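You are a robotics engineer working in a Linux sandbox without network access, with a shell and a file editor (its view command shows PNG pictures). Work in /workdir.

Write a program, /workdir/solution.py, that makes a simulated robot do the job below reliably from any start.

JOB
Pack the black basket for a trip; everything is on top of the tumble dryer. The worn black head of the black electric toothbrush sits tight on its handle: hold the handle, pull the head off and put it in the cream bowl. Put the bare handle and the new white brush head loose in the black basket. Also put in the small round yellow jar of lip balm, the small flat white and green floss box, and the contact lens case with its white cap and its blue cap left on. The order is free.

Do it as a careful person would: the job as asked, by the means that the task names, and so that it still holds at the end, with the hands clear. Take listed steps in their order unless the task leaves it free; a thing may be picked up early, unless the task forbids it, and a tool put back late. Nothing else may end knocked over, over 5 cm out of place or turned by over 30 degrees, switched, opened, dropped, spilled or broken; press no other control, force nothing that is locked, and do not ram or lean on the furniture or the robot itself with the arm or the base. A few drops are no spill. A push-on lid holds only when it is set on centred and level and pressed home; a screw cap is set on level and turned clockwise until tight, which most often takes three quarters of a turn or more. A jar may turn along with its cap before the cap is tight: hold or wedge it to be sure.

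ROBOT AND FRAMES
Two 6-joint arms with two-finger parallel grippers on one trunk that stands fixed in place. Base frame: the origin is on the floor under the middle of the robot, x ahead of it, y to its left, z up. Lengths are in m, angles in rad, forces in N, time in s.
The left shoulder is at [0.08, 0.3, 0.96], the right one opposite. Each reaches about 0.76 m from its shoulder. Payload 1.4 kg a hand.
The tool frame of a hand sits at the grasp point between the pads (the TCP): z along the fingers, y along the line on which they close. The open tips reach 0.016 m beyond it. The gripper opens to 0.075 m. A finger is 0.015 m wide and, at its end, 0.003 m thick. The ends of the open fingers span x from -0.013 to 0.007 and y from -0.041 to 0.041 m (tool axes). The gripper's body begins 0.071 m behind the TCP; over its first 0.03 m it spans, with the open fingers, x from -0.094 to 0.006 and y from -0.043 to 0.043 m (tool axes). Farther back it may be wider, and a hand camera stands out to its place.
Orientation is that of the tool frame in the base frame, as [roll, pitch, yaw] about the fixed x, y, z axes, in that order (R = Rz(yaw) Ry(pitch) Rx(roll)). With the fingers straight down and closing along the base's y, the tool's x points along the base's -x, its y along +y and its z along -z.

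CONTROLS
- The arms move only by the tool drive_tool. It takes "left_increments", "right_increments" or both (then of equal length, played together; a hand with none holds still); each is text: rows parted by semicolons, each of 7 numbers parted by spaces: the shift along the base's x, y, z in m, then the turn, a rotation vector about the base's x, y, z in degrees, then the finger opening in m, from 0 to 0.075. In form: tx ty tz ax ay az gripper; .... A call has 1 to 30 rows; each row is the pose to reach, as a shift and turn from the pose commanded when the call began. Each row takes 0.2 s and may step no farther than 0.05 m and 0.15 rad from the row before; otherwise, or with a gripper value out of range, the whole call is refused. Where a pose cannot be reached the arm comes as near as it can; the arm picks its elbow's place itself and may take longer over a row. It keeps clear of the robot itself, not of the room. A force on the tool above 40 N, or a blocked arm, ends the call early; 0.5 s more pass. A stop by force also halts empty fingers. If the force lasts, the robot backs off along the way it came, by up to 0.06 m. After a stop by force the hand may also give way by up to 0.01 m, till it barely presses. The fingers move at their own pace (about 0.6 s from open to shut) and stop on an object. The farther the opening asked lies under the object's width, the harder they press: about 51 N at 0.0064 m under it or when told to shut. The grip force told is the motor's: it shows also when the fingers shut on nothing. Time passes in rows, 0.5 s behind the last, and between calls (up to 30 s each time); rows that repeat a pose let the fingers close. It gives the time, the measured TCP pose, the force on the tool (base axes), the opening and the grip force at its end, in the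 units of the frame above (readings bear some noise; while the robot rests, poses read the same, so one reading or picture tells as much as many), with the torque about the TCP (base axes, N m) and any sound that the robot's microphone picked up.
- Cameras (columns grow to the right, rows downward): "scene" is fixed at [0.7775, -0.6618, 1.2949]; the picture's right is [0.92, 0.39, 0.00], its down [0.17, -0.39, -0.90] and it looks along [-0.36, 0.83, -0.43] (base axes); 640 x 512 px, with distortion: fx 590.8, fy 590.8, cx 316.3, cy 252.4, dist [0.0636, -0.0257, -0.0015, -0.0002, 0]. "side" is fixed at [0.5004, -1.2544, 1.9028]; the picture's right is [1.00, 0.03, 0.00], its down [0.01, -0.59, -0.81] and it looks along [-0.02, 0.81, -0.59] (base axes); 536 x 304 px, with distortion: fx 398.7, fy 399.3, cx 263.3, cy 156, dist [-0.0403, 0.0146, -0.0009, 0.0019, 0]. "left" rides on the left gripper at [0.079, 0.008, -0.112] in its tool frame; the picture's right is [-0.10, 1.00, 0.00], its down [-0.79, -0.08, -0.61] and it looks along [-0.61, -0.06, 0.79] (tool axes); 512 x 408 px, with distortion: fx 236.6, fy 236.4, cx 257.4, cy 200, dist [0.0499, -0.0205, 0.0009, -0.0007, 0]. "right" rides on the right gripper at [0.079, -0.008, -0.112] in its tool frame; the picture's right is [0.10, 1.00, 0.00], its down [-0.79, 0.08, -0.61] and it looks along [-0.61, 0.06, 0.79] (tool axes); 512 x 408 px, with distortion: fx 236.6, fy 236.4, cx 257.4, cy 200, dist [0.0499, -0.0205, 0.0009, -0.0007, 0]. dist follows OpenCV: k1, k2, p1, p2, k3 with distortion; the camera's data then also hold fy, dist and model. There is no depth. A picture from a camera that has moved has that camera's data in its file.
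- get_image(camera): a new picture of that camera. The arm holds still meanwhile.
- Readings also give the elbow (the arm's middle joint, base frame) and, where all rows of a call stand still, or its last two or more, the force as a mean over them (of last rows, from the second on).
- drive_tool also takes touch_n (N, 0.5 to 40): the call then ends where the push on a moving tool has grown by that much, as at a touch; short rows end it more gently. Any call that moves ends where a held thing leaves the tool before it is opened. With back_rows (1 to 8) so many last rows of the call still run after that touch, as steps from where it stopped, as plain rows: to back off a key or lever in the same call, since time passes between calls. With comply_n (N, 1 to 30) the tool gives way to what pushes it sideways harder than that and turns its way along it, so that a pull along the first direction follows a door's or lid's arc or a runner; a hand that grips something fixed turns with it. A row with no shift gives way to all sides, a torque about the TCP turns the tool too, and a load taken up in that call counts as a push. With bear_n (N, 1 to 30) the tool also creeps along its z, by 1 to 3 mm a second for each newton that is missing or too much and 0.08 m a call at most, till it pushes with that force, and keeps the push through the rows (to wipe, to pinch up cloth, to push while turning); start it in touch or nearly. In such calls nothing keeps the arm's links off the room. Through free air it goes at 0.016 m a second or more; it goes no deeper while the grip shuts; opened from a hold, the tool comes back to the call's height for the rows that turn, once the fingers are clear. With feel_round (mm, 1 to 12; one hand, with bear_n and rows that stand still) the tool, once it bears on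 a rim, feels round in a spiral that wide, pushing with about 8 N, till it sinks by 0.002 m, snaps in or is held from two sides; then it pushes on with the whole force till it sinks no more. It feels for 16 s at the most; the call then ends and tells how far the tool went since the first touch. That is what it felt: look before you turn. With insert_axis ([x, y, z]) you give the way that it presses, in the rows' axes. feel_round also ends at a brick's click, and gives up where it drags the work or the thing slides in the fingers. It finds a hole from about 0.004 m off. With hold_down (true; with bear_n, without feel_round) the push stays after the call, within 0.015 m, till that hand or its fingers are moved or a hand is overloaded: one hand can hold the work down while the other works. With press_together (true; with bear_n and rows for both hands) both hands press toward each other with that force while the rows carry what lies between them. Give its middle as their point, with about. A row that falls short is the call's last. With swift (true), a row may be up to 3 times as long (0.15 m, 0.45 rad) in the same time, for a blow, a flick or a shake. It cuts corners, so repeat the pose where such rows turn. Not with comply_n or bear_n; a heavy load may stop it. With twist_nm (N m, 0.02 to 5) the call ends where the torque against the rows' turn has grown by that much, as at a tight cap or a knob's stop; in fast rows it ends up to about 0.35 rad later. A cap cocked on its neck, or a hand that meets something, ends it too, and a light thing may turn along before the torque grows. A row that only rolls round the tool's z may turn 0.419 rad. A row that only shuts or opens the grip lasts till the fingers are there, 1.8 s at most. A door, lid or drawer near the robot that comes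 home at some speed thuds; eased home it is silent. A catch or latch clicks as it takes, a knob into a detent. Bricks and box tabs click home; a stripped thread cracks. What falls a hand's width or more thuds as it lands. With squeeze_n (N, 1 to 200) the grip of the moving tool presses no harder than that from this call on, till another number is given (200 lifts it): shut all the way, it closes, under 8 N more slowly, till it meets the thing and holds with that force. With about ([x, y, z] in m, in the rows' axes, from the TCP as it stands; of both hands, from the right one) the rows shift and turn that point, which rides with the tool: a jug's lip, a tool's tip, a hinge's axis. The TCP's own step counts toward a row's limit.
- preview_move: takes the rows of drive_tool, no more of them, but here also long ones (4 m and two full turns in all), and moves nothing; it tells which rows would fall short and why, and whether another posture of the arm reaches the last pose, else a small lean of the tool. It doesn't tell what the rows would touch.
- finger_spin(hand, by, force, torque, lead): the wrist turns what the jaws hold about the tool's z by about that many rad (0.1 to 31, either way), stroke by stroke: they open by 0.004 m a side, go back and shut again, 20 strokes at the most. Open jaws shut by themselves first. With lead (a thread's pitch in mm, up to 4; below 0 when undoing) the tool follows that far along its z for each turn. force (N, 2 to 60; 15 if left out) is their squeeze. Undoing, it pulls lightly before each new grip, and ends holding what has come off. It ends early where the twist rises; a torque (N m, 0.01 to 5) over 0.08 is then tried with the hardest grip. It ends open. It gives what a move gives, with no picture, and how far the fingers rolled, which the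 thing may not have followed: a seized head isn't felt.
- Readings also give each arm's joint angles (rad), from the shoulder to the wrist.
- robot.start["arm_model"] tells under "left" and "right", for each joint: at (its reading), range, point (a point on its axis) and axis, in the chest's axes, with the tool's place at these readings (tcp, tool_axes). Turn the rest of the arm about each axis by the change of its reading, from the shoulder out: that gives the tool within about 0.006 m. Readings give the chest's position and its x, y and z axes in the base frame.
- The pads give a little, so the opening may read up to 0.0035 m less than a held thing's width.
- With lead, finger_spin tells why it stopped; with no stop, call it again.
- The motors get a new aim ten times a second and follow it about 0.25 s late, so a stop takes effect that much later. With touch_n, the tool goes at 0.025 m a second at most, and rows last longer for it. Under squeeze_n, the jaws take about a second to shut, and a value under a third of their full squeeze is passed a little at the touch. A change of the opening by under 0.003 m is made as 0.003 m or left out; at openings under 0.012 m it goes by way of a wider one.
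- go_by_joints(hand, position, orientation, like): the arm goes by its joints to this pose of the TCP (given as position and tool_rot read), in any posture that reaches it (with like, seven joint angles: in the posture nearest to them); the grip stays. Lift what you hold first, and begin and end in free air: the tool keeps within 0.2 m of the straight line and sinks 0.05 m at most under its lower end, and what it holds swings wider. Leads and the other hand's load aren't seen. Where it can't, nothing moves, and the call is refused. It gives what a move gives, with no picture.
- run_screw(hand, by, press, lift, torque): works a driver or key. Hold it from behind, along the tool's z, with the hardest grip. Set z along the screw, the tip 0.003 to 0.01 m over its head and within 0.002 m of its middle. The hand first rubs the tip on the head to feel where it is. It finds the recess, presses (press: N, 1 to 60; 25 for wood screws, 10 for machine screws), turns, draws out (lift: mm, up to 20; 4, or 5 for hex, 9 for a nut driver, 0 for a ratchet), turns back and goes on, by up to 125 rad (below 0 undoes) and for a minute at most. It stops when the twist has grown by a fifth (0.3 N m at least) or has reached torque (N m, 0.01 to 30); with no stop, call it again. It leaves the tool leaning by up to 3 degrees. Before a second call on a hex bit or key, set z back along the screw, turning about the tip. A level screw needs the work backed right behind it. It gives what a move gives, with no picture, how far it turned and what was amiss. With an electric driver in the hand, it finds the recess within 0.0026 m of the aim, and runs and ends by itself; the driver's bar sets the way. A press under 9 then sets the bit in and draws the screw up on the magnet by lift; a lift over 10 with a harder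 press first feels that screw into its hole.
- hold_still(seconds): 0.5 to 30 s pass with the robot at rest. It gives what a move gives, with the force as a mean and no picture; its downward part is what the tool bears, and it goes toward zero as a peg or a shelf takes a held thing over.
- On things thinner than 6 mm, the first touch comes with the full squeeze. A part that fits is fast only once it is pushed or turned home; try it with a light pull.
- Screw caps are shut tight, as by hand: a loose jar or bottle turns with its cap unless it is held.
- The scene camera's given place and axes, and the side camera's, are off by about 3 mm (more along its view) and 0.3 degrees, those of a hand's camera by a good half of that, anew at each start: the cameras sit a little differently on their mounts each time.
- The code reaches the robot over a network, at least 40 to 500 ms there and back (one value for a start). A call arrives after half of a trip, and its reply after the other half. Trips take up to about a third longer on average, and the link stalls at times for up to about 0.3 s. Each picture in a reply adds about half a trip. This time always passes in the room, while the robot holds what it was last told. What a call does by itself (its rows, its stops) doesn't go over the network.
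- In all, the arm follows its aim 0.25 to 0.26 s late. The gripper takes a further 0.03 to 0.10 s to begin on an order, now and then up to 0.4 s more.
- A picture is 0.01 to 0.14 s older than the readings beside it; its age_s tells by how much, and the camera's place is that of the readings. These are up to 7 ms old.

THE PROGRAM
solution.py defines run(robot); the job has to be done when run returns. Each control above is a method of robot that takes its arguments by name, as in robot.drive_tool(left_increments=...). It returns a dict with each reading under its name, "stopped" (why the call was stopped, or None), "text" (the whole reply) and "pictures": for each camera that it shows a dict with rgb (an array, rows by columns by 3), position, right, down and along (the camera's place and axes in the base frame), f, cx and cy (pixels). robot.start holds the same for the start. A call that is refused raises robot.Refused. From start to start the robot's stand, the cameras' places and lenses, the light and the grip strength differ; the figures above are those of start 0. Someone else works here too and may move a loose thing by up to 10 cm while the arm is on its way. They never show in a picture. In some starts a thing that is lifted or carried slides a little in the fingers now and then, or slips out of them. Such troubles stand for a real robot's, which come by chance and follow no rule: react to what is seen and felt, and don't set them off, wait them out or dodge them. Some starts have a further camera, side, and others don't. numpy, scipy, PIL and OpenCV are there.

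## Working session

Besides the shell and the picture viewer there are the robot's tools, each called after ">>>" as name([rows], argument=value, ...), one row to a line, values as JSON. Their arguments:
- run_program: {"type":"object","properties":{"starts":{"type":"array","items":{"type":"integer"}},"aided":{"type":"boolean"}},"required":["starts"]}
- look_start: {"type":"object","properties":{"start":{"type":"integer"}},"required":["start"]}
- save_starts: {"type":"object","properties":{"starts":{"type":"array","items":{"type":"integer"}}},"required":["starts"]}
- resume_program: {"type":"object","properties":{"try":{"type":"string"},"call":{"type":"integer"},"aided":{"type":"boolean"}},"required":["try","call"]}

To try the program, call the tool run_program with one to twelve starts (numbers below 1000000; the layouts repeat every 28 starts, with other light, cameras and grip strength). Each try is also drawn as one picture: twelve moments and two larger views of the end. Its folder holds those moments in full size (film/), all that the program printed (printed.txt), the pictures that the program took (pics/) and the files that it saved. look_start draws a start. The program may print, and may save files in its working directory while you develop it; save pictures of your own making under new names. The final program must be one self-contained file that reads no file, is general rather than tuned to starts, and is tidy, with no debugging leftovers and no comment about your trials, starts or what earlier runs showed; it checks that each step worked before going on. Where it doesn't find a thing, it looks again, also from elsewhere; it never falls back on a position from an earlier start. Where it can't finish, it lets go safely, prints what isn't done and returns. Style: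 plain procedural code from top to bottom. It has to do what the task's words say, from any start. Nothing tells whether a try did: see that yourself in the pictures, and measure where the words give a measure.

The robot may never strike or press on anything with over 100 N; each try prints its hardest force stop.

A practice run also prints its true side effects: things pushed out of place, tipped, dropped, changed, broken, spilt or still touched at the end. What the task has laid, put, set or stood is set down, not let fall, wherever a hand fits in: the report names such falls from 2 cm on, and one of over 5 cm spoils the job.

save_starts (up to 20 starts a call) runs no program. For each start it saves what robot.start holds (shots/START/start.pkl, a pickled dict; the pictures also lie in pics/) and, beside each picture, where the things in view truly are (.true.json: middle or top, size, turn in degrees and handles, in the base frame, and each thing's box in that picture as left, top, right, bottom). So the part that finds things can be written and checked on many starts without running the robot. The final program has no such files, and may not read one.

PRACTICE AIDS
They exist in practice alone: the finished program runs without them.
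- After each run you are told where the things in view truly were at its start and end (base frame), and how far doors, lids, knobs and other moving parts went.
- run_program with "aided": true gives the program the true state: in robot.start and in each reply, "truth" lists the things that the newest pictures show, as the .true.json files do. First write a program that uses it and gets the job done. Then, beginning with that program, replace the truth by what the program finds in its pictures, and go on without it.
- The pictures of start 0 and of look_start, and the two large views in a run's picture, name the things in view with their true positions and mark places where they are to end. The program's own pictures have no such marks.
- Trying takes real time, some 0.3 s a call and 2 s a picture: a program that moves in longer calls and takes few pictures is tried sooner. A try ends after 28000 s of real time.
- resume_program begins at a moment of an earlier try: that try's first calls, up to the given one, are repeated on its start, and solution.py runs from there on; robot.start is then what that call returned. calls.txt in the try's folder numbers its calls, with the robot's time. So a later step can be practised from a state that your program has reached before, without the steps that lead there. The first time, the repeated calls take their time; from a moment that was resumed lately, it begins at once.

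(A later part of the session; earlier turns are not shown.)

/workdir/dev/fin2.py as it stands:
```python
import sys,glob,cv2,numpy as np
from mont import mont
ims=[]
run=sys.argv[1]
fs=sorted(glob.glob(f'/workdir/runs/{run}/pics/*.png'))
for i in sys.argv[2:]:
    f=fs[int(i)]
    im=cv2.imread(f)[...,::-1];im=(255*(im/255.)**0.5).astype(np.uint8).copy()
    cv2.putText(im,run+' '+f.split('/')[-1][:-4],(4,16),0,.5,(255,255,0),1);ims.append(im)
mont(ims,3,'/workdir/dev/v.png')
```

```bash
cd /workdir/dev; sed -n 95,112p ../runs/053_start129/calls.txt | cut -c1-200; python fin2.py 053_start129 26 27 28 29 30 31 32 33 34; cat ../src/1_geometry.py
```

```text
95 155.8 s drive_tool
96 157.1 s drive_tool
97 158.1 s drive_tool
98 159.4 s drive_tool
99 160.4 s drive_tool
100 161.7 s drive_tool
101 166.5 s drive_tool
102 169.8 s drive_tool
103 169.9 s get_image
104 171.4 s drive_tool
105 172.6 s drive_tool
106 173.6 s drive_tool
107 174.5 s drive_tool
108 176.2 s drive_tool
109 181.1 s drive_tool
110 182.1 s drive_tool
111 184.2 s drive_tool
112 184.3 s get_image
"""Pack the black basket and put the toothbrush's worn head in the cream bowl.

Things are found by fitting their outlines to the hand cameras' pictures. The
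basket's outline also tells how far each arm's joints lie from their readings.
Poses are 4 x 4 matrices in the base frame; lengths are in m, angles in rad.
"""
import cv2
import numpy as np
from scipy.spatial import cKDTree
from scipy.spatial.transform import Rotation

HANDS = ("left", "right")
DEG = np.pi / 180
JOINTS = [0, 1, 3, 4, 5, 6]
APPLIANCE_HEIGHT = 0.85
WORK_X = (0.28, 0.82)
WORK_Y = (-0.42, 0.50)
FULL_OPEN = 0.075
ROW_STEP = 0.025
LONG_STEP = 0.045
ROW_TURN = 0.12
FAR = 0.03
BERTH = 0.028
WALL = 0.003
FLOOR = 0.003
BLOCKED = 0.02
PULL = 0.16
CRAMPED = -0.09
HOPELESS = -0.3

# Where each thing goes, and the x and y aimed at in that vessel.
GOALS = {"floss": ("basket", -0.04, 0), "lip balm": ("basket", 0.058, 0.015), "lens case": ("basket", 0.01, 0),
         "new head": ("basket", -0.02, 0.022), "worn head": ("bowl", 0, 0), "handle": ("basket", 0, -0.012)}
COLOURED = ("floss", "lip balm", "lens case")

state = {}


# ---------------------------------------------------------------- geometry

def shift(x=0.0, y=0.0, z=0.0):
    x, y, z = np.broadcast_arrays(x, y, z)
    pose = np.tile(np.eye(4), x.shape + (1, 1))
    pose[..., :3, 3] = np.stack([x, y, z], -1)
    return pose


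def turn(axis, angle):
    angle = np.asarray(angle, float)
    i, j = {"x": (1, 2), "y": (2, 0), "z": (0, 1)}[axis]
    pose = np.tile(np.eye(4), angle.shape + (1, 1))
    pose[..., i, i] = pose[..., j, j] = np.cos(angle)
    pose[..., j, i] = np.sin(angle)
    pose[..., i, j] = -np.sin(angle)
    return pose


def twist(values):
    """The pose for a shift and a rotation vector."""
    values = np.asarray(values, float)
    pose = shift(values[..., 0], values[..., 1], values[..., 2])
    spins = Rotation.from_rotvec(values[..., 3:6].reshape(-1, 3).copy())
    pose[..., :3, :3] = spins.as_matrix().reshape(values.shape[:-1] + (3, 3))
    return pose


def difference(start, end):
    """Shift and rotation vector, in base axes, from one pose to another."""
    spin = Rotation.from_matrix(end[:3, :3] @ start[:3, :3].T).as_rotvec()
    return np.r_[end[:3, 3] - start[:3, 3], spin]


def displaced(pose, values):
    """The pose shifted, and turned about its own origin, in base axes."""
    result = twist(values) @ pose
    result[..., :3, 3] = pose[..., :3, 3] + np.asarray(values)[..., :3]
    return result


def inv(pose):
    return np.linalg.inv(pose)


def moved(pose, points):
    return points @ np.swapaxes(pose[..., :3, :3], -1, -2) + pose[..., None, :3, 3]


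def heading(pose):
    return np.arctan2(pose[..., 1, 0], pose[..., 0, 0])


def pointing(yaw, pitch, roll=0.0):
    """Fingers down, leaning ahead by pitch, rolled sideways, then turned by yaw."""
    return turn("z", yaw) @ turn("x", roll) @ turn("y", np.pi - np.asarray(pitch))


def combinations(*ranges):
    return [axis.ravel() for axis in np.meshgrid(*ranges, indexing="ij")]


def span(low, high, step):
    return np.arange(low, high + step / 2, step)


# ---------------------------------------------------------------- the things

def slab(half_length, half_width, corner, z, x=0.0):
    """Points round a level rectangle with rounded corners."""
    points = []
    for quarter, (sx, sy) in enumerate([(1, 1), (-1, 1), (-1, -1), (1, -1)]):
        for angle in (quarter + np.linspace(0, 1, 7)) * np.pi / 2:
            points.append([x + sx * (half_length - corner) + corner * np.cos(angle),
                           sy * (half_width - corner) + corner * np.sin(angle), z])
    return np.array(points)


def upright(profile, x=0.0):
    """Points of a round upright body, from pairs of height and radius."""
    return np.concatenate([slab(radius, radius, radius, z, x) for z, radius in profile])


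def lying(profile, z, x=0.0):
    """Points of a round body that lies along x, from pairs of place and radius."""
    return upright(profile)[:, [2, 0, 1]] + [x, 0, z]


def patch(start, end, half_width, z):
    """A grid of points on a level rectangle."""
    return np.transpose(combinations(np.linspace(start, end, 8), np.linspace(-half_width, half_width, 9), [z]))


def in_layers(lower, upper, count):
    return np.concatenate([lower + share * (upper - lower) for share in np.linspace(0, 1, count)])


HANDLE_AXIS = 0.015
HEAD_AXIS = 0.006
HEAD_ON_HANDLE = -0.116
HANDLE = [(-0.075, 0.0056), (-0.0706, 0.0118), (-0.045, 0.0137), (-0.01, 0.0135), (0.02, 0.0131),
          (0.0724, 0.012), (0.0754, 0.009)]
STEM = [(-0.029, 0.0031), (-0.005, 0.0041), (0.018, 0.005), (0.041, 0.006)]
TIP = [(-0.040, 0.002), (-0.038, 0.0047), (-0.034, 0.006), (-0.030, 0.0047), (-0.028, 0.002)]

# parts: convex bodies with their colours; anchor: a point in the part that the colour mark
# picks out; size: half length, half width, corner radius, height, taper; period: the turn
# after which the thing looks the same; grips: place along x, the hand's yaw and its
# leeway in degrees, the width between the fingers and the best pitch in degrees; ends: grips
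# by which a long thing can be drawn away from a wall; signs: patches that have to show a mark
# on a least share of their points; least: the least share of each colour's outline on edges;
# lookalikes: things that show the same mark, so that they have to be found and masked first;
# halo: how many grid steps the anchor may lie from the mark; fallen: other ways in which it may
# lie after a fall, and narrowest: its least width then; covered: its first part is under the others;
# sag: how far the soft joints let the hand sink when it carries the thing.
THINGS = {
    "basket": dict(
        parts=[("black", in_layers(slab(0.0847, 0.040, 0.003, 0), slab(0.0943, 0.049, 0.005, 0.09), 2))],
        halo=4, mark="jet", anchor=(0, 0, 0.045), size=(0.0945, 0.0495, 0.006, 0.09, 0.0095), period=180),
    "bowl": dict(
        parts=[("cream", upright([(0, 0.0315), (0.022, 0.0416), (0.046, 0.047)]))],
        signs=[("cream", patch(-0.025, 0.025, 0.025, 0.046), 0.5)], least=[0.8],
        mark="cream", anchor=(0, 0, 0.03), size=(0.048, 0.048, 0.048, 0.046, 0.014), period=0),
    "mug": dict(
        parts=[("teal", upright([(0, 0.0302), (0.096, 0.0338)]))],
        mark="teal", anchor=(0, 0, 0.05), size=(0.036, 0.036, 0.036, 0.097, 0), period=0),
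    "lip balm": dict(
        parts=[("yellow", upright([(0.001, 0.0175), (0.026, 0.0175)]))],
        mark="yellow", anchor=(0, 0, 0.014), size=(0.018, 0.018, 0.018, 0.026, 0), period=0,
        grips=[(0.0, 0, 180, 0.036, 25)], narrowest=0.026, fallen=["lying jar"], sag=0.01),
    "lying jar": dict(
        parts=[("yellow", lying([(-0.0125, 0.0175), (0.0125, 0.0175)], 0.018))],
        mark="yellow", anchor=(0, 0, 0.018), size=(0.013, 0.018, 0.002, 0.036, 0), period=180),
    "lens case": dict(
        parts=[("blue", upright([(0.005, 0.015), (0.016, 0.015)], 0.016)),
               ("white", upright([(0.011, 0.015), (0.016, 0.015)], -0.016))],
        least=[0.65, 0.5], mark="blue", anchor=(0.016, 0, 0.014), size=(0.031, 0.015, 0.015, 0.016, 0), period=360,
        grips=[(0.0, 0, 0, 0.028, 20), (0.0, 180, 0, 0.028, 20)], fallen=["upturned case"]),
    "upturned case": dict(
        parts=[("blue", upright([(0.001, 0.015), (0.011, 0.015)], 0.016)),
               ("white", in_layers(slab(0.028, 0.009, 0.001, 0.014), slab(0.028, 0.009, 0.001, 0.016), 2))]
        + [("white", upright([(0.011, 0.012), (0.016, 0.012)], x)) for x in (-0.016, 0.016)],
        least=[0.7, 0.65], covered=True, halo=3,
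        mark="blue", anchor=(0.016, 0, 0), size=(0.031, 0.015, 0.015, 0.016, 0), period=360),
    "floss": dict(
        parts=[("green", np.concatenate([slab(0.004, 0.0205, 0.002, 0.0145, 0.0195),
                                         slab(0.002, 0.021, 0.002, 0.003, 0.023)])),
               ("white", slab(0.0195, 0.0195, 0.004, 0.015, -0.004))],
        signs=[("print", patch(0.003, 0.010, 0.012, 0.016), 0.0)], least=[0.65, 0.0],
        mark="green", anchor=(0.021, 0, 0.014), size=(0.025, 0.021, 0.004, 0.016, 0), period=360,
        grips=[(-0.005, 0, 0, 0.042, 20), (0.0, 180, 0, 0.042, 20),
               (0.0, 90, 0, 0.05, 20), (0.0, -90, 0, 0.05, 20)]),
    "new head": dict(
        parts=[("white", lying([(place, radius - 0.001) for place, radius in STEM], HEAD_AXIS + 0.001, -0.005))],
        signs=[("mint", patch(-0.041, -0.027, 0.012, HEAD_AXIS), 0.06),
               ("pale", patch(-0.03, 0.025, 0.011, HEAD_AXIS), 0.8)],
        least=[0.72], lookalikes=("floss", "toothbrush", "worn head"), halo=2,
        mark="mint", anchor=(-0.034, 0, HEAD_AXIS), size=(0.041, 0.008, 0.006, 0.013, 0), period=360,
        grips=[(0.008, 0, 0, 0.0095, 20), (0.008, 180, 0, 0.0095, 20)]),
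    "worn head": dict(
        parts=[("black", lying(STEM, HEAD_AXIS)), ("black", lying(TIP, HEAD_AXIS))],
        signs=[("mint", patch(-0.044, -0.024, 0.018, HEAD_AXIS), 0.02),
               ("light", patch(0.05, 0.062, 0.003, HEAD_AXIS), 0.3)], halo=2,
        mark="mint", anchor=(-0.034, 0, HEAD_AXIS), size=(0.041, 0.008, 0.006, 0.013, 0), period=360,
        grips=[(0.008, 0, 0, 0.0095, 20), (0.008, 180, 0, 0.0095, 20)]),
    "handle": dict(
        parts=[("black", lying(HANDLE, HANDLE_AXIS))],
        signs=[("jet", patch(-0.055, 0.055, 0.007, HANDLE_AXIS), 0.15)]
        + [("light", patch(side * 0.095, side * 0.115, 0.009, HANDLE_AXIS), 0.6) for side in (-1, 1)],
        mark="black", anchor=(0, 0, HANDLE_AXIS), size=(0.076, 0.014, 0.006, 0.028, 0), period=360,
        grips=[(0.005, 180, 0, 0.027, 20), (-0.005, 0, 0, 0.027, 20)], sag=0.018,
        ends=[(along, way, 0, 0.026, 20) for along in (-0.06, 0.062) for way in (0, 180)]),
    "handle end on": dict(parts=[("black", lying(HANDLE[:-2] + [(0.075, 0.013)], HANDLE_AXIS))]),
    "toothbrush": dict(
        parts=[("black", lying(HANDLE, HANDLE_AXIS)),
               ("dark", lying(STEM, HANDLE_AXIS, HEAD_ON_HANDLE)),
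               ("dark", lying(TIP, HANDLE_AXIS, HEAD_ON_HANDLE))],
        signs=[("jet", patch(-0.055, 0.055, 0.007, HANDLE_AXIS), 0.15)],
        mark="black", anchor=(-0.04, 0, HANDLE_AXIS), size=(0.117, 0.014, 0.006, 0.028, 0), middle=-0.041,
        period=360, grips=[(-0.045, 0, 0, 0.027, 32), (0.014, 180, 0, 0.027, 32)], sag=0.006,
        ends=[(along, way, 0, width, 20) for along, width in ((-0.135, 0.007), (-0.11, 0.01), (0.062, 0.025))
              for way in (0, 180)]),
}
# For the pull, the left hand has the toothbrush's head and the right hand its handle.
PULL_GRIPS = {"left": (-0.106, 0, 0, 0.01, 33), "right": (0.005, 180, 0, 0.027, 28)}


# ---------------------------------------------------------------- the arms

def forward(hand, angles):
    """The tool's pose at these joint angles."""
    model = state["arms"][hand]
    pose = state["chest"]
    for joint, angle in zip(JOINTS, np.moveaxis(angles, -1, 0)):
        axis, point = np.array(model["axis"][joint]), np.array(model["point"][joint])
        spin = np.multiply.outer(angle - model["at"][joint], np.r_[0, 0, 0, axis / np.linalg.norm(axis)])
        pose = pose @ twist(spin + np.r_[point, 0, 0, 0]) @ shift(*-point)
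    tool = shift(*model["tcp"])
    tool[:3, :3] = Rotation.from_matrix(np.transpose(model["tool_axes"])).as_matrix()
    return pose @ tool


def posture(hand, poses):
    """Heading, shoulder, elbow and wrist angles of the linkage, and its stretch (1 is straight)."""
    model = state["arms"][hand]
    point, axis = np.array(model["point"]), np.array(model["axis"])
    upper, fore = np.linalg.norm(point[3] - point[1]), np.linalg.norm(point[4] - point[3])
    crossing = point[6] + axis[6] * ((point[5] - point[6]) @ axis[6])
    local = inv(state["chest"]) @ poses
    wrist = moved(local, (np.array(model["tool_axes"]) @ (crossing - model["tcp"]))[None])[..., 0, :]
    yaw = np.arctan2(wrist[..., 1] - point[0, 1], wrist[..., 0] - point[0, 0])
    axes = turn("z", -yaw) @ local
    lean = np.arctan2(axes[..., 0, 2], -axes[..., 2, 2])
    side = np.arcsin(np.clip(axes[..., 1, 2], -1, 1))
    rest = turn("x", -side) @ turn("y", lean) @ axes
    roll = np.arctan2(-rest[..., 0, 1], rest[..., 1, 1])
    link = np.linalg.norm(crossing - point[4])
    out = (np.linalg.norm(wrist[..., :2] - point[0, :2], axis=-1)
           - np.linalg.norm(point[1, :2] - point[0, :2]) - link * np.sin(lean))
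    up = wrist[..., 2] - point[1, 2] + link * np.cos(lean)
    reach = np.hypot(out, up)
    elbow = np.arccos(np.clip((reach ** 2 - upper ** 2 - fore ** 2) / (2 * upper * fore), -1, 1))
    shoulder = np.arctan2(out, up) - np.arctan2(fore * np.sin(elbow), upper + fore * np.cos(elbow))
    angles = np.stack([yaw, shoulder, elbow, np.pi - lean - shoulder - elbow, side, roll], -1)
    return angles, reach / (upper + fore)


def inverse(hand, poses):
    """Joint angles for tool poses, and how much room the arm has left there (below 0: none)."""
    model = state["arms"][hand]
    axis, limits = np.array(model["axis"]), np.array(model["range"])[JOINTS]
    home = np.array(model["at"])[JOINTS]
    signs = np.sign([axis[0, 2], axis[1, 1], axis[3, 1], axis[4, 1], axis[5, 0], axis[6, 2]])
    linkage, stretch = posture(hand, poses)
    angles = home + signs * (linkage - posture(hand, forward(hand, home))[0])
    read = angles - joint_errors(hand)
    room = np.minimum(read - limits[:, 0], limits[:, 1] - read).min(-1) - 0.06
    return angles, np.minimum(room, (0.982 - stretch) * 5)


def arm_slice(hand):
    return slice(0, 6) if hand == "left" else slice(6, 12)


def joint_errors(hand):
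    return state["estimate"][arm_slice(hand)]


def read_pose(hand):
    pose = shift(*state["reading"][hand + "_position"])
    pose[:3, :3] = Rotation.from_euler("xyz", state["reading"][hand + "_tool_rot"]).as_matrix()
    return pose


def read_angles(hand):
    return np.array(state["reading"][hand + "_joint angles"])[JOINTS]


def correction(hand, angles, errors):
    """Takes a pose that rides on the hand from where it is read to where it is."""
    return forward(hand, angles + errors) @ inv(forward(hand, angles))


def tool_pose(hand):
    return correction(hand, read_angles(hand), joint_errors(hand)) @ read_pose(hand)


def finger_gap(hand):
    return state["reading"][hand + "_finger_gap"]


def top():
    """Height of the dryer's top."""
    return state["estimate"][12]


def on_top(x, y, yaw):
    return shift(x, y, top()) @ turn("z", yaw)


def begin(robot):
    """Sets up what is known at the start.

    The estimate holds six joint errors for each arm, the top's height and the basket's x, y and yaw.
    """
    start = robot.start
    chest = shift(*start["chest position"])
    chest[:3, :3] = np.transpose(start["chest axes"])
    state.clear()
    state.update(robot=robot, reading=start, arms=start["arm_model"], chest=chest,
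                 estimate=np.r_[np.zeros(12), APPLIANCE_HEIGHT, 0, 0, 0],
                 spread=np.diag(np.r_[np.zeros(12), 0.004, 1, 1, 1] ** 2),
                 places={}, held={}, packed={}, commanded={}, gaps={}, widths={}, lost={},
                 resting=["mug", "bowl", "lip balm", "floss", "lens case", "toothbrush", "new head"])
    for hand in HANDS:
        angles = read_angles(hand)
        tool = forward(hand, angles)
        lever = np.transpose([difference(tool, forward(hand, angles + 1e-4 * unit))[:3] / 1e-4
                              for unit in np.eye(6)])
        certainty = np.eye(6) / (3.5 * DEG) ** 2 + lever.T @ lever / 0.004 ** 2
        state["spread"][arm_slice(hand), arm_slice(hand)] = inv(certainty)
        state["commanded"][hand] = read_pose(hand)
        state["gaps"][hand] = FULL_OPEN
```

View /workdir/dev/v.png

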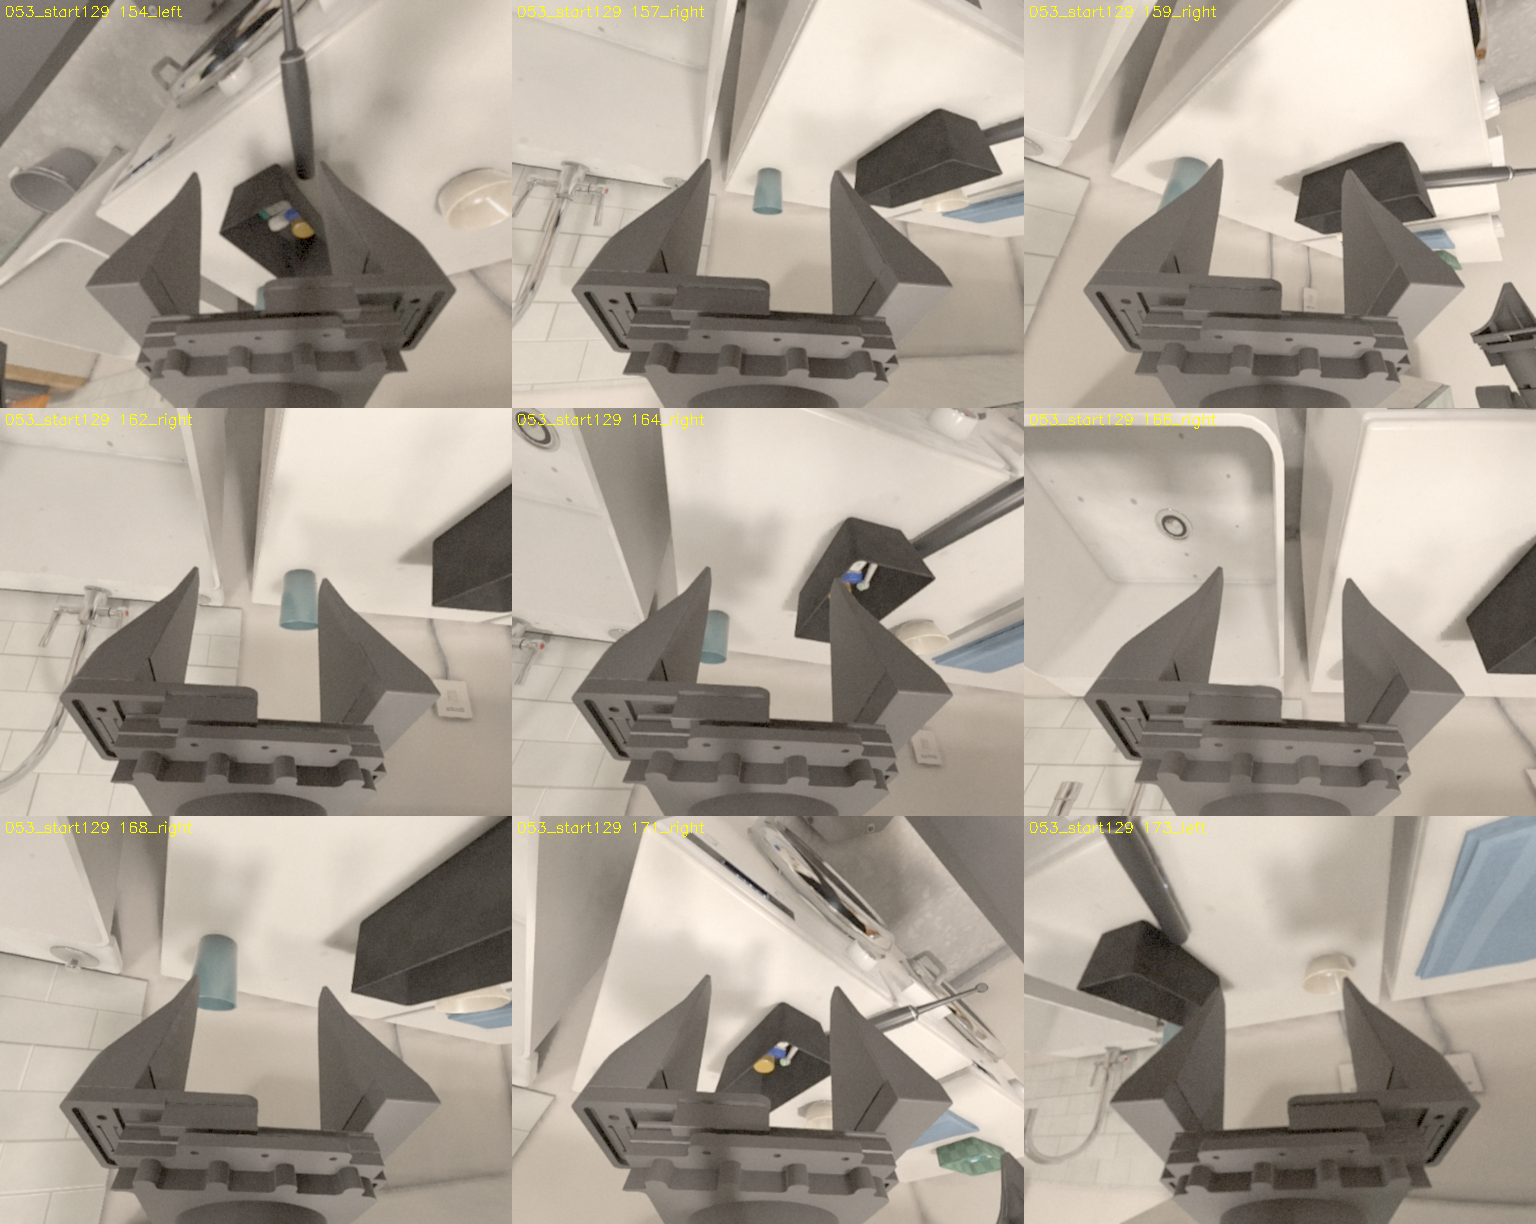

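```bash
cd /workdir; cat src/3_motion.py
```

```text
# ---------------------------------------------------------------- keeping clear

def shell(layers, spacing):
    """Points on a body whose layers are given as z, lowest x, highest x, lowest y and highest y."""
    points = []
    for lower, upper in zip(layers, layers[1:]):
        for z, x0, x1, y0, y1 in np.linspace(lower, upper, int((lower[0] - upper[0]) / spacing) + 2):
            corners = np.array([(x0, y0, z), (x1, y0, z), (x1, y1, z), (x0, y1, z), (x0, y0, z)])
            for start, end in zip(corners, corners[1:]):
                points.append(np.linspace(start, end, int(np.linalg.norm(end - start) / spacing) + 1, endpoint=False))
    return np.unique(np.concatenate(points).round(5), axis=0)


FINGER = shell([(0.016, -0.008, 0.007, 0, 0.003), (-0.05, -0.07, 0.008, 0, 0.025),
                (-0.071, -0.08, 0.008, 0, 0.025)], 0.011)
HOUSING = np.concatenate([
    shell([(-0.071, -0.094, 0.006, -0.043, 0.043), (-0.1, -0.094, 0.006, -0.043, 0.043)], 0.016),
    shell([(-0.13, -0.11, 0.0, -0.05, 0.05), (-0.23, -0.11, 0.0, -0.05, 0.05)], 0.04),
    shell([(-0.105, 0.0, 0.06, -0.008, 0.008), (-0.12, 0.0, 0.06, -0.008, 0.008)], 0.017),
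    shell([(-0.098, 0.06, 0.1, -0.022, 0.022), (-0.135, 0.06, 0.1, -0.022, 0.022)], 0.015)])


def hand_points(gap):
    finger = FINGER + [0, gap / 2, 0]
    return np.concatenate([finger, finger * [1, -1, 1], HOUSING])


def thing_points(name):
    """Points on the box round a thing, with its rounded corners."""
    length, width, corner, height, _ = THINGS[name]["size"]
    ring = slab(length, width, corner, 0, THINGS[name].get("middle", 0))[::3]
    ring = np.concatenate([np.linspace(start, end, int(np.linalg.norm(end - start) / 0.015) + 1, endpoint=False)
                           for start, end in zip(ring, np.roll(ring, -1, 0))])
    return np.concatenate([ring, ring + [0, 0, height]])


def distance_to(name, pose, points, kind="solid"):
    """How far points are from a thing: as a "solid", from a "hollow" vessel's walls or from their "inside" alone."""
    length, width, corner, height, taper = THINGS[name]["size"]
    x, y, z = np.moveaxis(moved(inv(pose).astype(np.float32), points), -1, 0)
    x, y = np.abs(x - THINGS[name].get("middle", 0)) - length + corner, np.abs(y) - width + corner
    side = np.hypot(np.maximum(x, 0), np.maximum(y, 0)) + np.minimum(np.maximum(x, y), 0) - corner
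    if taper:
        inner = -side - WALL - taper * np.clip(1 - z / height, 0, 1)
        side = dict(solid=side - 0.004, hollow=np.maximum(side - 0.004, inner), inside=inner)[kind]
    return np.hypot(np.maximum(side, 0), np.maximum(z - height, 0)) + np.minimum(np.maximum(side, z - height), 0)


def clearance(poses, points, things, kind="solid"):
    """For each pose, how far the points that ride on it stay from these things (FAR at the most)."""
    cloud = moved(poses.astype(np.float32), points.astype(np.float32))
    least = np.full(cloud.shape[:-1], FAR, np.float32)
    for name, pose in things.items():
        box = moved(pose, thing_points(name))
        low, high = box.min(0) - FAR, box.max(0) + FAR
        near = cloud[..., 2] < high[2]
        for axis in (0, 1):
            near &= (cloud[..., axis] > low[axis]) & (cloud[..., axis] < high[axis])
        least[near] = np.minimum(least[near], distance_to(name, pose, cloud[near], kind))
    return least.min(-1)


def apart(poses, points, others):
    """For each pose, how far the points that ride on it stay from other points (2 FAR at the most)."""
    return np.minimum(cKDTree(others).query(moved(poses, points), distance_upper_bound=2 * FAR)[0].min(-1), 2 * FAR)


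def lowest(poses, points):
    """For each pose, how high the lowest of its points is over the top."""
    return (poses[..., 2, :3] @ points.T).min(-1) + poses[..., 2, 3] - top()


def over_top(points):
    """How far points lie inside the part of the top that things were seen to stand on."""
    near, far = state["known top"]
    return np.minimum(points[..., :2] - near, far - points[..., :2]).min(-1)


def drop_margin(name, points):
    """How far a carried thing at these points is from falling where it could not be fetched back."""
    inside = over_top(points) + 0.015
    if name not in ("worn head", "toothbrush"):
        return inside
    local = np.abs(moved(inv(state["places"]["basket"]), points))[..., :2]
    return np.minimum(inside, (local - THINGS["basket"]["size"][:2]).max(-1) - 0.01)


def obstacles(*apart_from):
    return {name: pose for name, pose in state["places"].items() if name not in apart_from}


def load_points(hand):
    """Points of what the hand holds, in the tool's frame."""
    if hand not in state["held"]:
        return np.zeros((0, 3))
    name, pose = state["held"][hand]
    return moved(pose, thing_points(name))


def other_hand(hand):
    return HANDS[hand == "left"]


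def body_of(hand):
    """Points of a hand and its load, where they are now."""
    return moved(tool_pose(hand), np.concatenate([hand_points(finger_gap(hand)), load_points(hand)]))


def best_of(merit, low, high, count=300, rounds=7):
    """The values between low and high with the highest merit, and that merit, by ever closer sampling."""
    random = np.random.default_rng(0)
    low, high = np.array(low, float), np.array(high, float)
    values = random.uniform(low, high, (6 * count, len(low)))
    merits = merit(*values.T)
    for width in 0.16 * 0.68 ** np.arange(rounds):
        kept = np.argsort(-merits)[:count // 15]
        fresh = values[random.choice(kept, count)] + width * (high - low) * random.normal(size=(count, len(low)))
        fresh = np.clip(fresh, low, high)
        values, merits = np.concatenate([values[kept], fresh]), np.r_[merits[kept], merit(*fresh.T)]
    return values[merits.argmax()], merits.max()


def shortfall(value, wanted):
    return np.maximum(wanted - value, 0)


# ---------------------------------------------------------------- moving

def bearing(hand, poses):
    """The direction from the shoulder to these poses."""
    shoulder = moved(state["chest"], np.array(state["arms"][hand]["point"][:1]))[0]
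    return np.arctan2(poses[..., 1, 3] - shoulder[1], poses[..., 0, 3] - shoulder[0])


def leaned_out(hand, poses, angles):
    """The poses with the fingers turned away from the shoulder by these angles."""
    way = bearing(hand, poses)
    zero = np.zeros(np.broadcast(way, angles).shape)
    return displaced(poses, np.stack([zero, zero, zero, angles * np.sin(way), -angles * np.cos(way), zero], -1))


def within_reach(hand, poses):
    """The poses, leaned out just as far as the arm needs it, and the room that it then has."""
    options = leaned_out(hand, poses[:, None], span(0, 50, 1.5) * DEG)
    room = inverse(hand, options)[1]
    choice = np.minimum(room, 0).argmax(1)
    return options[np.arange(len(poses)), choice], room[np.arange(len(poses)), choice]


def between(start, end, step):
    """Poses from start (left out) to end, a row apart."""
    change = difference(start, end)
    count = int(max(np.linalg.norm(change[:3]) / step, np.linalg.norm(change[3:]) / ROW_TURN)) + 1
    return list(displaced(start, np.outer(np.arange(1, count + 1) / count, change)))


def as_read(hand, pose):
    """What the arm reads when its tool truly is at this pose."""
    return inv(correction(hand, inverse(hand, pose)[0] - joint_errors(hand), joint_errors(hand))) @ pose


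def play(rows, **options):
    """Drives the hands through lists of commanded poses; tells whether they got to the end."""
    count = max(map(len, rows.values()))
    for first in range(0, count, 24):
        batch = {hand: [poses[min(row, len(poses) - 1)] for row in range(first, min(first + 24, count))]
                 for hand, poses in rows.items()}
        for hand, poses in batch.items():
            poses[:1] = between(state["commanded"][hand], poses[0], LONG_STEP)
            changes = [difference(state["commanded"][hand], pose) / np.repeat([1, DEG], 3) for pose in poses]
            options[hand + "_increments"] = "; ".join(
                " ".join(f"{value:.5f}" for value in (*change, state["gaps"][hand])) for change in changes)
        state["reading"] = state["robot"].drive_tool(**options)
        stopped = bool(state["reading"]["stopped"])
        cut_short = stopped or "out of reach" in state["reading"]["text"]
        for hand, poses in batch.items():
            state["commanded"][hand] = read_pose(hand) if cut_short else poses[-1]
            miss = difference(state["commanded"][hand], poses[-1])
            stopped = stopped or np.linalg.norm(miss[:3]) > 0.025 or np.linalg.norm(miss[3:]) > 0.25
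        if stopped:
            return False
    return True


def follow(hand, path, step=ROW_STEP, **options):
    """Moves a hand through true poses."""
    rows = [state["commanded"][hand]]
    for pose in path:
        rows += between(rows[-1], as_read(hand, pose), step)
    return play({hand: rows[1:]}, **options)


def nudge(hand, change, step=ROW_STEP, **options):
    """Shifts and turns the commanded pose of a hand."""
    start = state["commanded"][hand]
    return play({hand: between(start, displaced(start, change), step)}, **options)


def pressing(hand):
    """How far under the hand its command lies."""
    return read_pose(hand)[2, 3] - state["commanded"][hand][2, 3]


def approach(hand, path):
    """Goes from pose to pose, making up for the soft joints each time; tells whether nothing was in the way."""
    for pose in path:
        miss = difference(read_pose(hand), as_read(hand, pose))
        if np.linalg.norm(miss[:3]) > 0.0015 and not (nudge(hand, miss, 0.012) and pressing(hand) < BLOCKED):
            return False
    return True


def set_gap(hand, gap, **options):
    state["gaps"][hand] = float(np.clip(gap, 0, FULL_OPEN))
    return play({hand: [state["commanded"][hand]] * 2}, **options)


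def leeway(path, values, wanted):
    """How far the values along a path stay over the wanted one; near its ends, those of the ends will do."""
    to_ends = np.linalg.norm(path[:, None, :2, 3] - path[[0, -1], :2, 3], axis=-1)
    return (values - np.minimum(wanted, (values[[0, -1]] - 0.003 + 0.4 * to_ends).min(1))).min()


def route(hand, goal):
    """The lowest and straightest way to the goal, up, across and down, that keeps clear; or else the clearest.

    The way is aimed higher by as much as the hand will sink under its load.
    """
    lift = shift(0, 0, THINGS[state["held"][hand][0]].get("sag", 0.003) if hand in state["held"] else 0)
    start, goal = lift @ tool_pose(hand), lift @ goal
    ends = inverse(hand, np.array([start, goal]))[0]
    count = max(len(between(start, goal, ROW_STEP)) + 1, int(np.abs(ends[1] - ends[0]).max() / ROW_TURN) + 2)
    across = forward(hand, np.linspace(*ends, count))
    across[:, :3, 3] = np.linspace(start[:3, 3], goal[:3, 3], count)
    arc = np.sin(np.linspace(0, np.pi, count))
    load, others = load_points(hand), body_of(other_hand(hand))
    points = np.concatenate([hand_points(max(finger_gap(hand), state["gaps"][hand])), load])
    bends = span(-0.09, 0.09, 0.045) if len(load) else [0]
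    options = np.transpose(combinations(span(min(start[2, 3], goal[2, 3]), top() + 0.25, 0.015), bends, bends))
    best, best_margin = None, -np.inf
    for level, x, y in sorted(options, key=lambda option: option[0] + 0.6 * np.hypot(*option[1:])):
        raised = shift(x * arc, y * arc, shortfall(across[:, 2, 3], level)) @ across
        path = np.array([start] + between(start, raised[0], 0.02) + list(raised) + between(raised[-1], goal, 0.02))
        path, room = within_reach(hand, path)
        sunk = inv(lift) @ path
        free = np.minimum(clearance(sunk, points, obstacles()), lowest(sunk, points) + 0.005)
        free = np.minimum(free, apart(sunk, points[::3], others) - 0.005)
        margin = min(leeway(path, free, BERTH), room.min() / 5 + 0.01)
        if len(load):
            inside = drop_margin(state["held"][hand][0], moved(path, load).mean(1))
            margin = min(margin, 0.2 * leeway(path, inside, 0))
        if margin > best_margin:
            best, best_margin = path[1:], margin
        if margin >= 0:
            break
    return best, best_margin


def note_loss(hand):
    """From now on the hand's load counts as lying somewhere on the top."""
    name, pose = state["held"].pop(hand)
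    state["resting"].append(name)
    state["lost"][name] = tool_pose(hand) @ pose
    log("LOST", name, tool_pose(hand))  #D


def gripping(hand):
    """Whether the fingers are still shut on what they last took."""
    return state["gaps"][hand] == 0 and finger_gap(hand) > 0.6 * state["widths"][hand]


def holds(hand):
    """Whether the hand has a load that has not slipped out."""
    if hand in state["held"] and finger_gap(hand) < 0.6 * state["widths"][hand]:
        note_loss(hand)
    return hand in state["held"]


def travel(hand, goal):
    """Takes a hand to a pose in free air; tells whether it got there with all that it held.

    A hand that is held up on its way goes back to where it started.
    """
    loaded, start = holds(hand), tool_pose(hand)
    path, margin = route(hand, goal)
    log("travel", hand, len(path), "margin", margin, "top", path[:, 2, 3].max())  #D
    if margin < -0.022:
        return False
    arrived = follow(hand, path, LONG_STEP)
    if not arrived:
        set_gap(hand, state["gaps"][hand])
    if holds(hand) != loaded:
        return False
    if not arrived:
        reached = np.linalg.norm(path[:, :3, 3] - tool_pose(hand)[:3, 3], axis=1).argmin()
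        follow(hand, [*path[:reached][::-1], start])
    return arrived
```

```bash
cd /workdir; cat src/4_plans.py; ls dev | tr '\n' ' '; cat dev/build.py
```

```text
# ---------------------------------------------------------------- planning

def middle_of(name):
    return np.array([THINGS[name].get("middle", 0), 0, THINGS[name]["size"][3] / 2])


def finger_tips(gap):
    return np.array(combinations([-0.008, 0.007], [-gap / 2, gap / 2], [0.016])).T


def open_for(width):
    return min(width + 0.026, FULL_OPEN)


def release_gap(hand):
    return max(finger_gap(hand) + 0.008, 0.018)


def grasp_on(name, option, yaw, pitch, roll, aside=0.0):
    """Tool poses, in a resting thing's frame, that have the finger tips on the top at both sides of it."""
    axes = turn("z", option[1] * DEG + yaw) @ shift(0, aside) @ pointing(0.0, pitch, roll)
    height = -(axes[..., 2, :3] @ finger_tips(open_for(option[3])).T).min(-1)
    middle = middle_of(name)[2]
    return shift(option[0], 0, middle) @ axes @ shift(0, 0, (height - middle) / axes[..., 2, 2])


def hover_over(grasp):
    return grasp @ shift(0, 0, -0.055)


def grasp_merit(hand, grasps, width, things):
    """How well grasps, and the ways to them, suit the arm and keep clear of other things."""
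    poses = np.array([grasps, grasps @ shift(0, 0, -0.028), hover_over(grasps)])
    room = inverse(hand, poses[::2])[1].min(0)
    free = np.zeros(len(grasps))
    usable = room > min(-0.05, np.median(room))
    free[usable] = clearance(poses[:, usable], hand_points(open_for(width)), things).min(0)
    return -(0.1 * shortfall(room, 0.15) + shortfall(room, 0.1) + shortfall(free, 0.02) + 8 * shortfall(free, 0.004))


def grips_for(hand, name):
    """The grips that let this hand go on with the thing."""
    grips = THINGS[name]["grips"]
    if name == "toothbrush":
        return [option for option in grips if option[1] == PULL_GRIPS[hand][1]]
    vessel = state["places"][GOALS[name][0]]
    over = shift(*vessel[:2, 3], top() + 0.05) @ pointing(bearing(hand, vessel), 40 * DEG)
    return grips if inverse(hand, over)[1] > 0 else []


def plan_grasp(hand, name, option):
    """The merit and the tool's pose, in the thing's frame, of the best grasp with one of its grips."""
    _, _, leeway, width, best_pitch = option

    def merit(yaw, pitch, roll, aside):
        grasps = state["places"][name] @ grasp_on(name, option, yaw, pitch, roll, aside)
        return (grasp_merit(hand, grasps, width, obstacles(name)) - 0.3 * width
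                - 0.05 * (pitch - best_pitch * DEG) ** 2 - 0.06 * np.abs(roll) - 2 * np.abs(aside))

    values, value = best_of(merit, [-leeway * DEG, -30 * DEG, -15 * DEG, -0.008],
                            [leeway * DEG, 40 * DEG, 15 * DEG, 0.008], 90, 7)
    return value, grasp_on(name, option, *values)


def best_grasp(name, options):
    """Of pairs of a hand and a grip, the best one's merit, grasp, width and hand."""
    plans = [(*plan_grasp(hand, name, option), option[3], hand) for hand, option in options]
    return max(plans, key=lambda plan: plan[0], default=(-np.inf, None, None, None))


def way_into(hand, vessel, poses, lean, back):
    """The poses from over a vessel's rim down to these; the hand leans out more, and stands back, at the top."""
    rim = top() + THINGS[vessel]["size"][3]
    points = np.concatenate([finger_tips(finger_gap(hand)), load_points(hand)])
    rise = shortfall(lowest(leaned_out(hand, poses, lean), points) + top(), rim + 0.018)
    way = bearing(hand, poses)
    return np.array([shift(-share * back * np.cos(way), -share * back * np.sin(way), share * rise)
                     @ leaned_out(hand, poses, share * lean) for share in (1, 0.7, 0.45, 0.2, 0)])


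def contents(vessel):
    return {name: pose for name, pose in state["packed"].items() if GOALS[name][0] == vessel}


def settled(name, pose):
    """Where a thing let go at this pose in its vessel comes to lie: on the floor or on what is there."""
    x, y, _ = moved(pose, middle_of(name)[None])[0]
    poses = shift(x, y, span(FLOOR, 0.05, 0.002)) @ turn("z", heading(pose))
    free = clearance(poses, np.concatenate([thing_points(name), [middle_of(name)]]), contents(GOALS[name][0]))
    return poses[np.argmax(free > -0.004)]


def plan_placing(hand, vessel):
    """The poses, in the vessel's frame, of the way that sets the hand's load down best in it."""
    name, pose_in_hand = state["held"][hand]
    place = state["places"][vessel]
    length, width, _, _, taper = THINGS[vessel]["size"]
    load, fingers = load_points(hand), hand_points(release_gap(hand))
    centre = moved(pose_in_hand, middle_of(name)[None])[0]
    packed = {other: place @ pose for other, pose in contents(vessel).items()}
    aim = np.array(GOALS[name][1:])
    # A brush head is too long for the bowl's floor, so it goes in one end first; the light bowl needs more room.
    bed, margin, slope = (0.025, 0.014, 0.25) if vessel == "bowl" else (FLOOR, 0.008, 0)

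    def ways(x, y, height, yaw, pitch, roll, lean, back):
        axes = pointing(bearing(hand, place) + yaw, pitch, roll) @ shift(*-centre)
        poses = shift(*(place @ shift(x, y, 0))[..., :3, 3].T) @ axes
        poses = shift(0, 0, FLOOR + height - lowest(poses, load)) @ poses
        return way_into(hand, vessel, poses, lean, back)

    def merit(*values):
        poses = ways(*values)
        room = inverse(hand, poses[::2])[1].min(0)
        rest = poses[-1] @ pose_in_hand
        fall = moved(poses[-1], centre[None])[:, 0, 2] - top() - bed - middle_of(name)[2]
        tilt = np.arccos(np.clip(rest[:, 2, 2], -1, 1)) if name in COLOURED else np.abs(np.arcsin(rest[:, 2, 0]))
        cost = (fall + 2 * shortfall(0.014, fall)
                + 0.02 * tilt + 0.3 * shortfall(0.45, tilt) + 0.15 * shortfall(tilt, slope)
                + 0.04 * shortfall(room, 0.15) + shortfall(room, 0.03)
                + 0.4 * np.linalg.norm(np.transpose(values[:2]) - aim, axis=1)
                + 0.03 * shortfall(1.15, np.abs(values[3])) + 0.005 * values[6]
                + 8 * shortfall(distance_to(vessel, place, moved(poses[-1], load), "inside").min(1), 0.002)
                + 8 * shortfall(clearance(poses[-1], fingers[::6], {vessel: place}, "hollow"), 0.002))
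        hopeful = cost < np.percentile(cost, 40)
        poses = poses[:, hopeful]
        free = np.minimum(clearance(poses, fingers, obstacles(), "hollow"),
                          clearance(poses, load, obstacles(), "hollow") + 0.003).min(0)
        free = np.minimum(free, lowest(poses[-1], fingers) - FLOOR + 0.008)
        loose = clearance(poses[-2:], np.concatenate([load, fingers]), packed).min(0)
        cost[hopeful] += (3 * shortfall(free, margin) + 8 * shortfall(free, 0.004)
                          + shortfall(loose, 0.004) + 4 * shortfall(loose, 0))
        return np.where(hopeful, -cost, -1 - cost)

    reach = np.array([length, width]) - taper - WALL - THINGS[name]["size"][1]
    low = np.r_[-reach, 0.002, np.array([-115, -10, -35, 0]) * DEG, 0]
    high = np.r_[reach, 0.036, np.array([115, 45, 35, 25]) * DEG, 0.035]
    values = best_of(merit, low, high, 750, 10)[0]
    log("plan", name, hand, values[:3], (values[3:7] / DEG).round(), values[7])  #D
    return inv(place) @ ways(*values[:, None])[:, 0]


def room_to_roll(name, places, things):
    """The merit of places on the top: a thing there has room at both its sides and is far from the edges."""
    lane = np.array([places @ shift(0, aside) for aside in (-0.07, -0.035, 0, 0.035, 0.07)])
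    cramp = shortfall(clearance(lane, thing_points(name), things), FAR)
    return -2 * cramp[2] - cramp.mean(0) - shortfall(over_top(moved(lane, thing_points(name))), 0.015).max(-1).mean(0)


def plan_rest(hand):
    """A free place on the top where the hand can lay its load down, without lifting it over something."""
    name, pose = state["held"][hand]
    now = tool_pose(hand) @ pose

    def merit(x, y, spin):
        places = on_top(x, y, heading(now) + spin)
        halfway = on_top((x + now[0, 3]) / 2, (y + now[1, 3]) / 2, heading(now) + spin / 2)
        return (grasp_merit(hand, places @ inv(pose), finger_gap(hand), obstacles())
                + room_to_roll(name, places, obstacles())
                - shortfall(clearance(halfway, thing_points(name), obstacles()), 0.01)
                - 0.15 * np.hypot(x - now[0, 3], y - now[1, 3]) - 0.002 * np.abs(spin))

    near, far = state["known top"]
    x, y, spin = best_of(merit, np.r_[near, -np.pi], np.r_[far, np.pi])[0]
    return on_top(x, y, heading(now) + spin)


def rolled(angle):
    """Turns the toothbrush's frame about its long axis."""
    return shift(0, 0, HANDLE_AXIS) @ turn("x", angle) @ shift(0, 0, -HANDLE_AXIS)


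def plan_handover(giver):
    """Where to hold the toothbrush up, and the other hand's grasp in its frame, a third of a turn round it."""
    taker = other_hand(giver)
    along, way, _, _, pitch = grips_for(taker, "toothbrush")[0]
    from_above = shift(along, 0, HANDLE_AXIS) @ pointing(way * DEG, pitch * DEG)
    grasps = {giver: inv(state["held"][giver][1]), taker: rolled((way / 90 - 1) * 115 * DEG) @ from_above}

    def place(x, y, height, yaw, roll):
        return shift(0, 0, height) @ on_top(x, y, yaw) @ rolled(roll)

    def merit(*values):
        places = place(*values)
        cost = 0.2 * values[2] + 0.3 * shortfall(drop_margin("toothbrush", places[:, :3, 3]), 0.04)
        bodies = [(places, thing_points("toothbrush"))]
        for hand, grasp in grasps.items():
            poses = np.array([places @ grasp, places @ hover_over(grasp)])
            room = inverse(hand, poses)[1].min(0)
            cost += 0.1 * shortfall(room, 0.25) + shortfall(room, 0.05)
            bodies += [(pose, hand_points(FULL_OPEN)) for pose in poses]
        hopeful = cost < np.percentile(cost, 25)
        for poses, points in bodies:
            sunk = shift(0, 0, -0.015) @ poses[hopeful]
            cost[hopeful] += 3 * shortfall(np.minimum(clearance(sunk, points, obstacles()), lowest(sunk, points)), FAR)
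        return np.where(hopeful, -cost, -1 - cost)

    near, far = state["known top"]
    values = best_of(merit, np.r_[near, 0.05, np.array([-150, -130]) * DEG],
                     np.r_[far, 0.22, np.array([0, 130]) * DEG], 900, 10)[0]
    log("handover plan", values[:3], (values[3:] / DEG).round())  #D
    return place(*values), grasps[taker]


def plan_pull(carrier):
    """Where to lay the toothbrush, each hand's grasp in its frame and each hand's signed share of the pull."""
    things = obstacles()
    near, far = state["known top"]
    bodies = {"left": moved(shift(HEAD_ON_HANDLE), thing_points("worn head")), "right": thing_points("handle")}

    def plan(x, y, yaw, share, left_pitch, right_pitch, roll):
        grasps = {"left": grasp_on("toothbrush", PULL_GRIPS["left"], 0.0, left_pitch, 0.0),
                  "right": grasp_on("toothbrush", PULL_GRIPS["right"], 0.0, right_pitch, roll)}
        return on_top(x, y, yaw), grasps, {"left": -share, "right": 1 - share}

    def merit(*values):
        places, grasps, shares = plan(*values)
        free = clearance(places, thing_points("toothbrush"), things)
        cost = (shortfall(free, 0.025) + 8 * shortfall(free, 0.01) + 0.06 * np.abs(values[6])
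                + 0.5 * shortfall(over_top(places[:, :3, 3]), 0.04)
                + 0.5 * shortfall(0.3, np.linalg.norm(places[:, :2, 3] - things["bowl"][:2, 3], axis=1)))
        strokes = {hand: np.array([places @ shift(part * PULL * shares[hand], 0, 0.015) for part in (0, 0.3, 0.6, 1)])
                   for hand in HANDS}
        for hand, pitch in zip(HANDS, values[4:6]):
            inside = over_top(moved(strokes[hand], bodies[hand]).mean(-2))
            cost += (0.05 * (pitch - PULL_GRIPS[hand][4] * DEG) ** 2 + 0.5 * shortfall(inside, 0.01).mean(0)
                     + 0.2 * shortfall(inverse(hand, strokes[hand] @ grasps[hand])[1].min(0), 0.15))
        hopeful = cost < np.percentile(cost, 25)
        for hand in HANDS:
            grasp, stroke, width = grasps[hand][hopeful], strokes[hand][:, hopeful], PULL_GRIPS[hand][3]
            free = np.minimum(clearance(stroke @ grasp, hand_points(width), things),
                              clearance(stroke, bodies[hand], things)).min(0)
            cost[hopeful] += (shortfall(free, 0.025) + 8 * shortfall(free, 0.018)
                              - grasp_merit(hand, places[hopeful] @ grasp, width + 0.015, things))
        spacing = apart(inv(grasps["left"][hopeful]) @ grasps["right"][hopeful], hand_points(0.04), hand_points(0.03))
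        cost[hopeful] += (shortfall(spacing, 0.03) + 8 * shortfall(spacing, 0.015)
                          - grasp_merit(carrier, places[hopeful] @ inv(state["held"][carrier][1]), 0.027, things))
        return np.where(hopeful, -cost, -1 - cost)

    values = best_of(merit, np.r_[near - 0.01, -0.75 * np.pi, 0, np.array([15, 10, -10]) * DEG],
                     np.r_[far, 0, 1, np.array([40, 40, 10]) * DEG], 1500, 10)[0]
    log("pull plan", values[:2], (values[[2, 4, 5, 6]] / DEG).round(), values[3])  #D
    return plan(*values)


D.pkl D2.pkl _all.py bl.py bowlcrop.py build.py calls.py data.py drops.py drops2.py drops3.py drops4.py ed.py ev.sh expA.py expB.py expC.py ext_held.py fin.py fin2.py final_v10.py final_v11.py final_v9.py fit.py fitall.py geo.py harness.py held.pkl kin.py lib.py m0.png m18.png m27.png m9.png mont.py only_brush.py pics.py pp.py sag.py shape.py shape2.py src_air_version src_table_version src_v10 src_v11 src_v4 src_v5 src_v6 src_v7 src_v8 src_v9 t1.py t10.py t11.py t12.py t13.py t14.py t15.py t16.py t17.py t18.py t19.py t2.py t20.py t21.py t22.py t23.py t24.py t25.py t26.py t27.py t28.py t29.py t3.py t30.py t31.py t32.py t33.py t34.py t35.py t36.py t37.py t38.py t39.py t4.py t5.py t6.py t7.py t8.py t9.py tab.py th.py th2.py th3.py th4.py tr.py v.png v1.png v1.py v2.png v2.py import glob,sys
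files=sorted(glob.glob('/workdir/src/[0-9]_*.py'))
src=''.join(open(f).read() for f in files)
mode=sys.argv[1] if len(sys.argv)>1 else 'dev'
if mode=='final':
    src=''.join(l for l in src.splitlines(True) if not l.rstrip().endswith('#D')).rstrip()+'\n'
else:
    if mode!='dev': src+=open(mode).read()
    src+=open('/workdir/dev/harness.py').read()
compile(src,'solution.py','exec')
open('/workdir/solution.py','w').write(src)
print(len(src.splitlines()),'lines')
```

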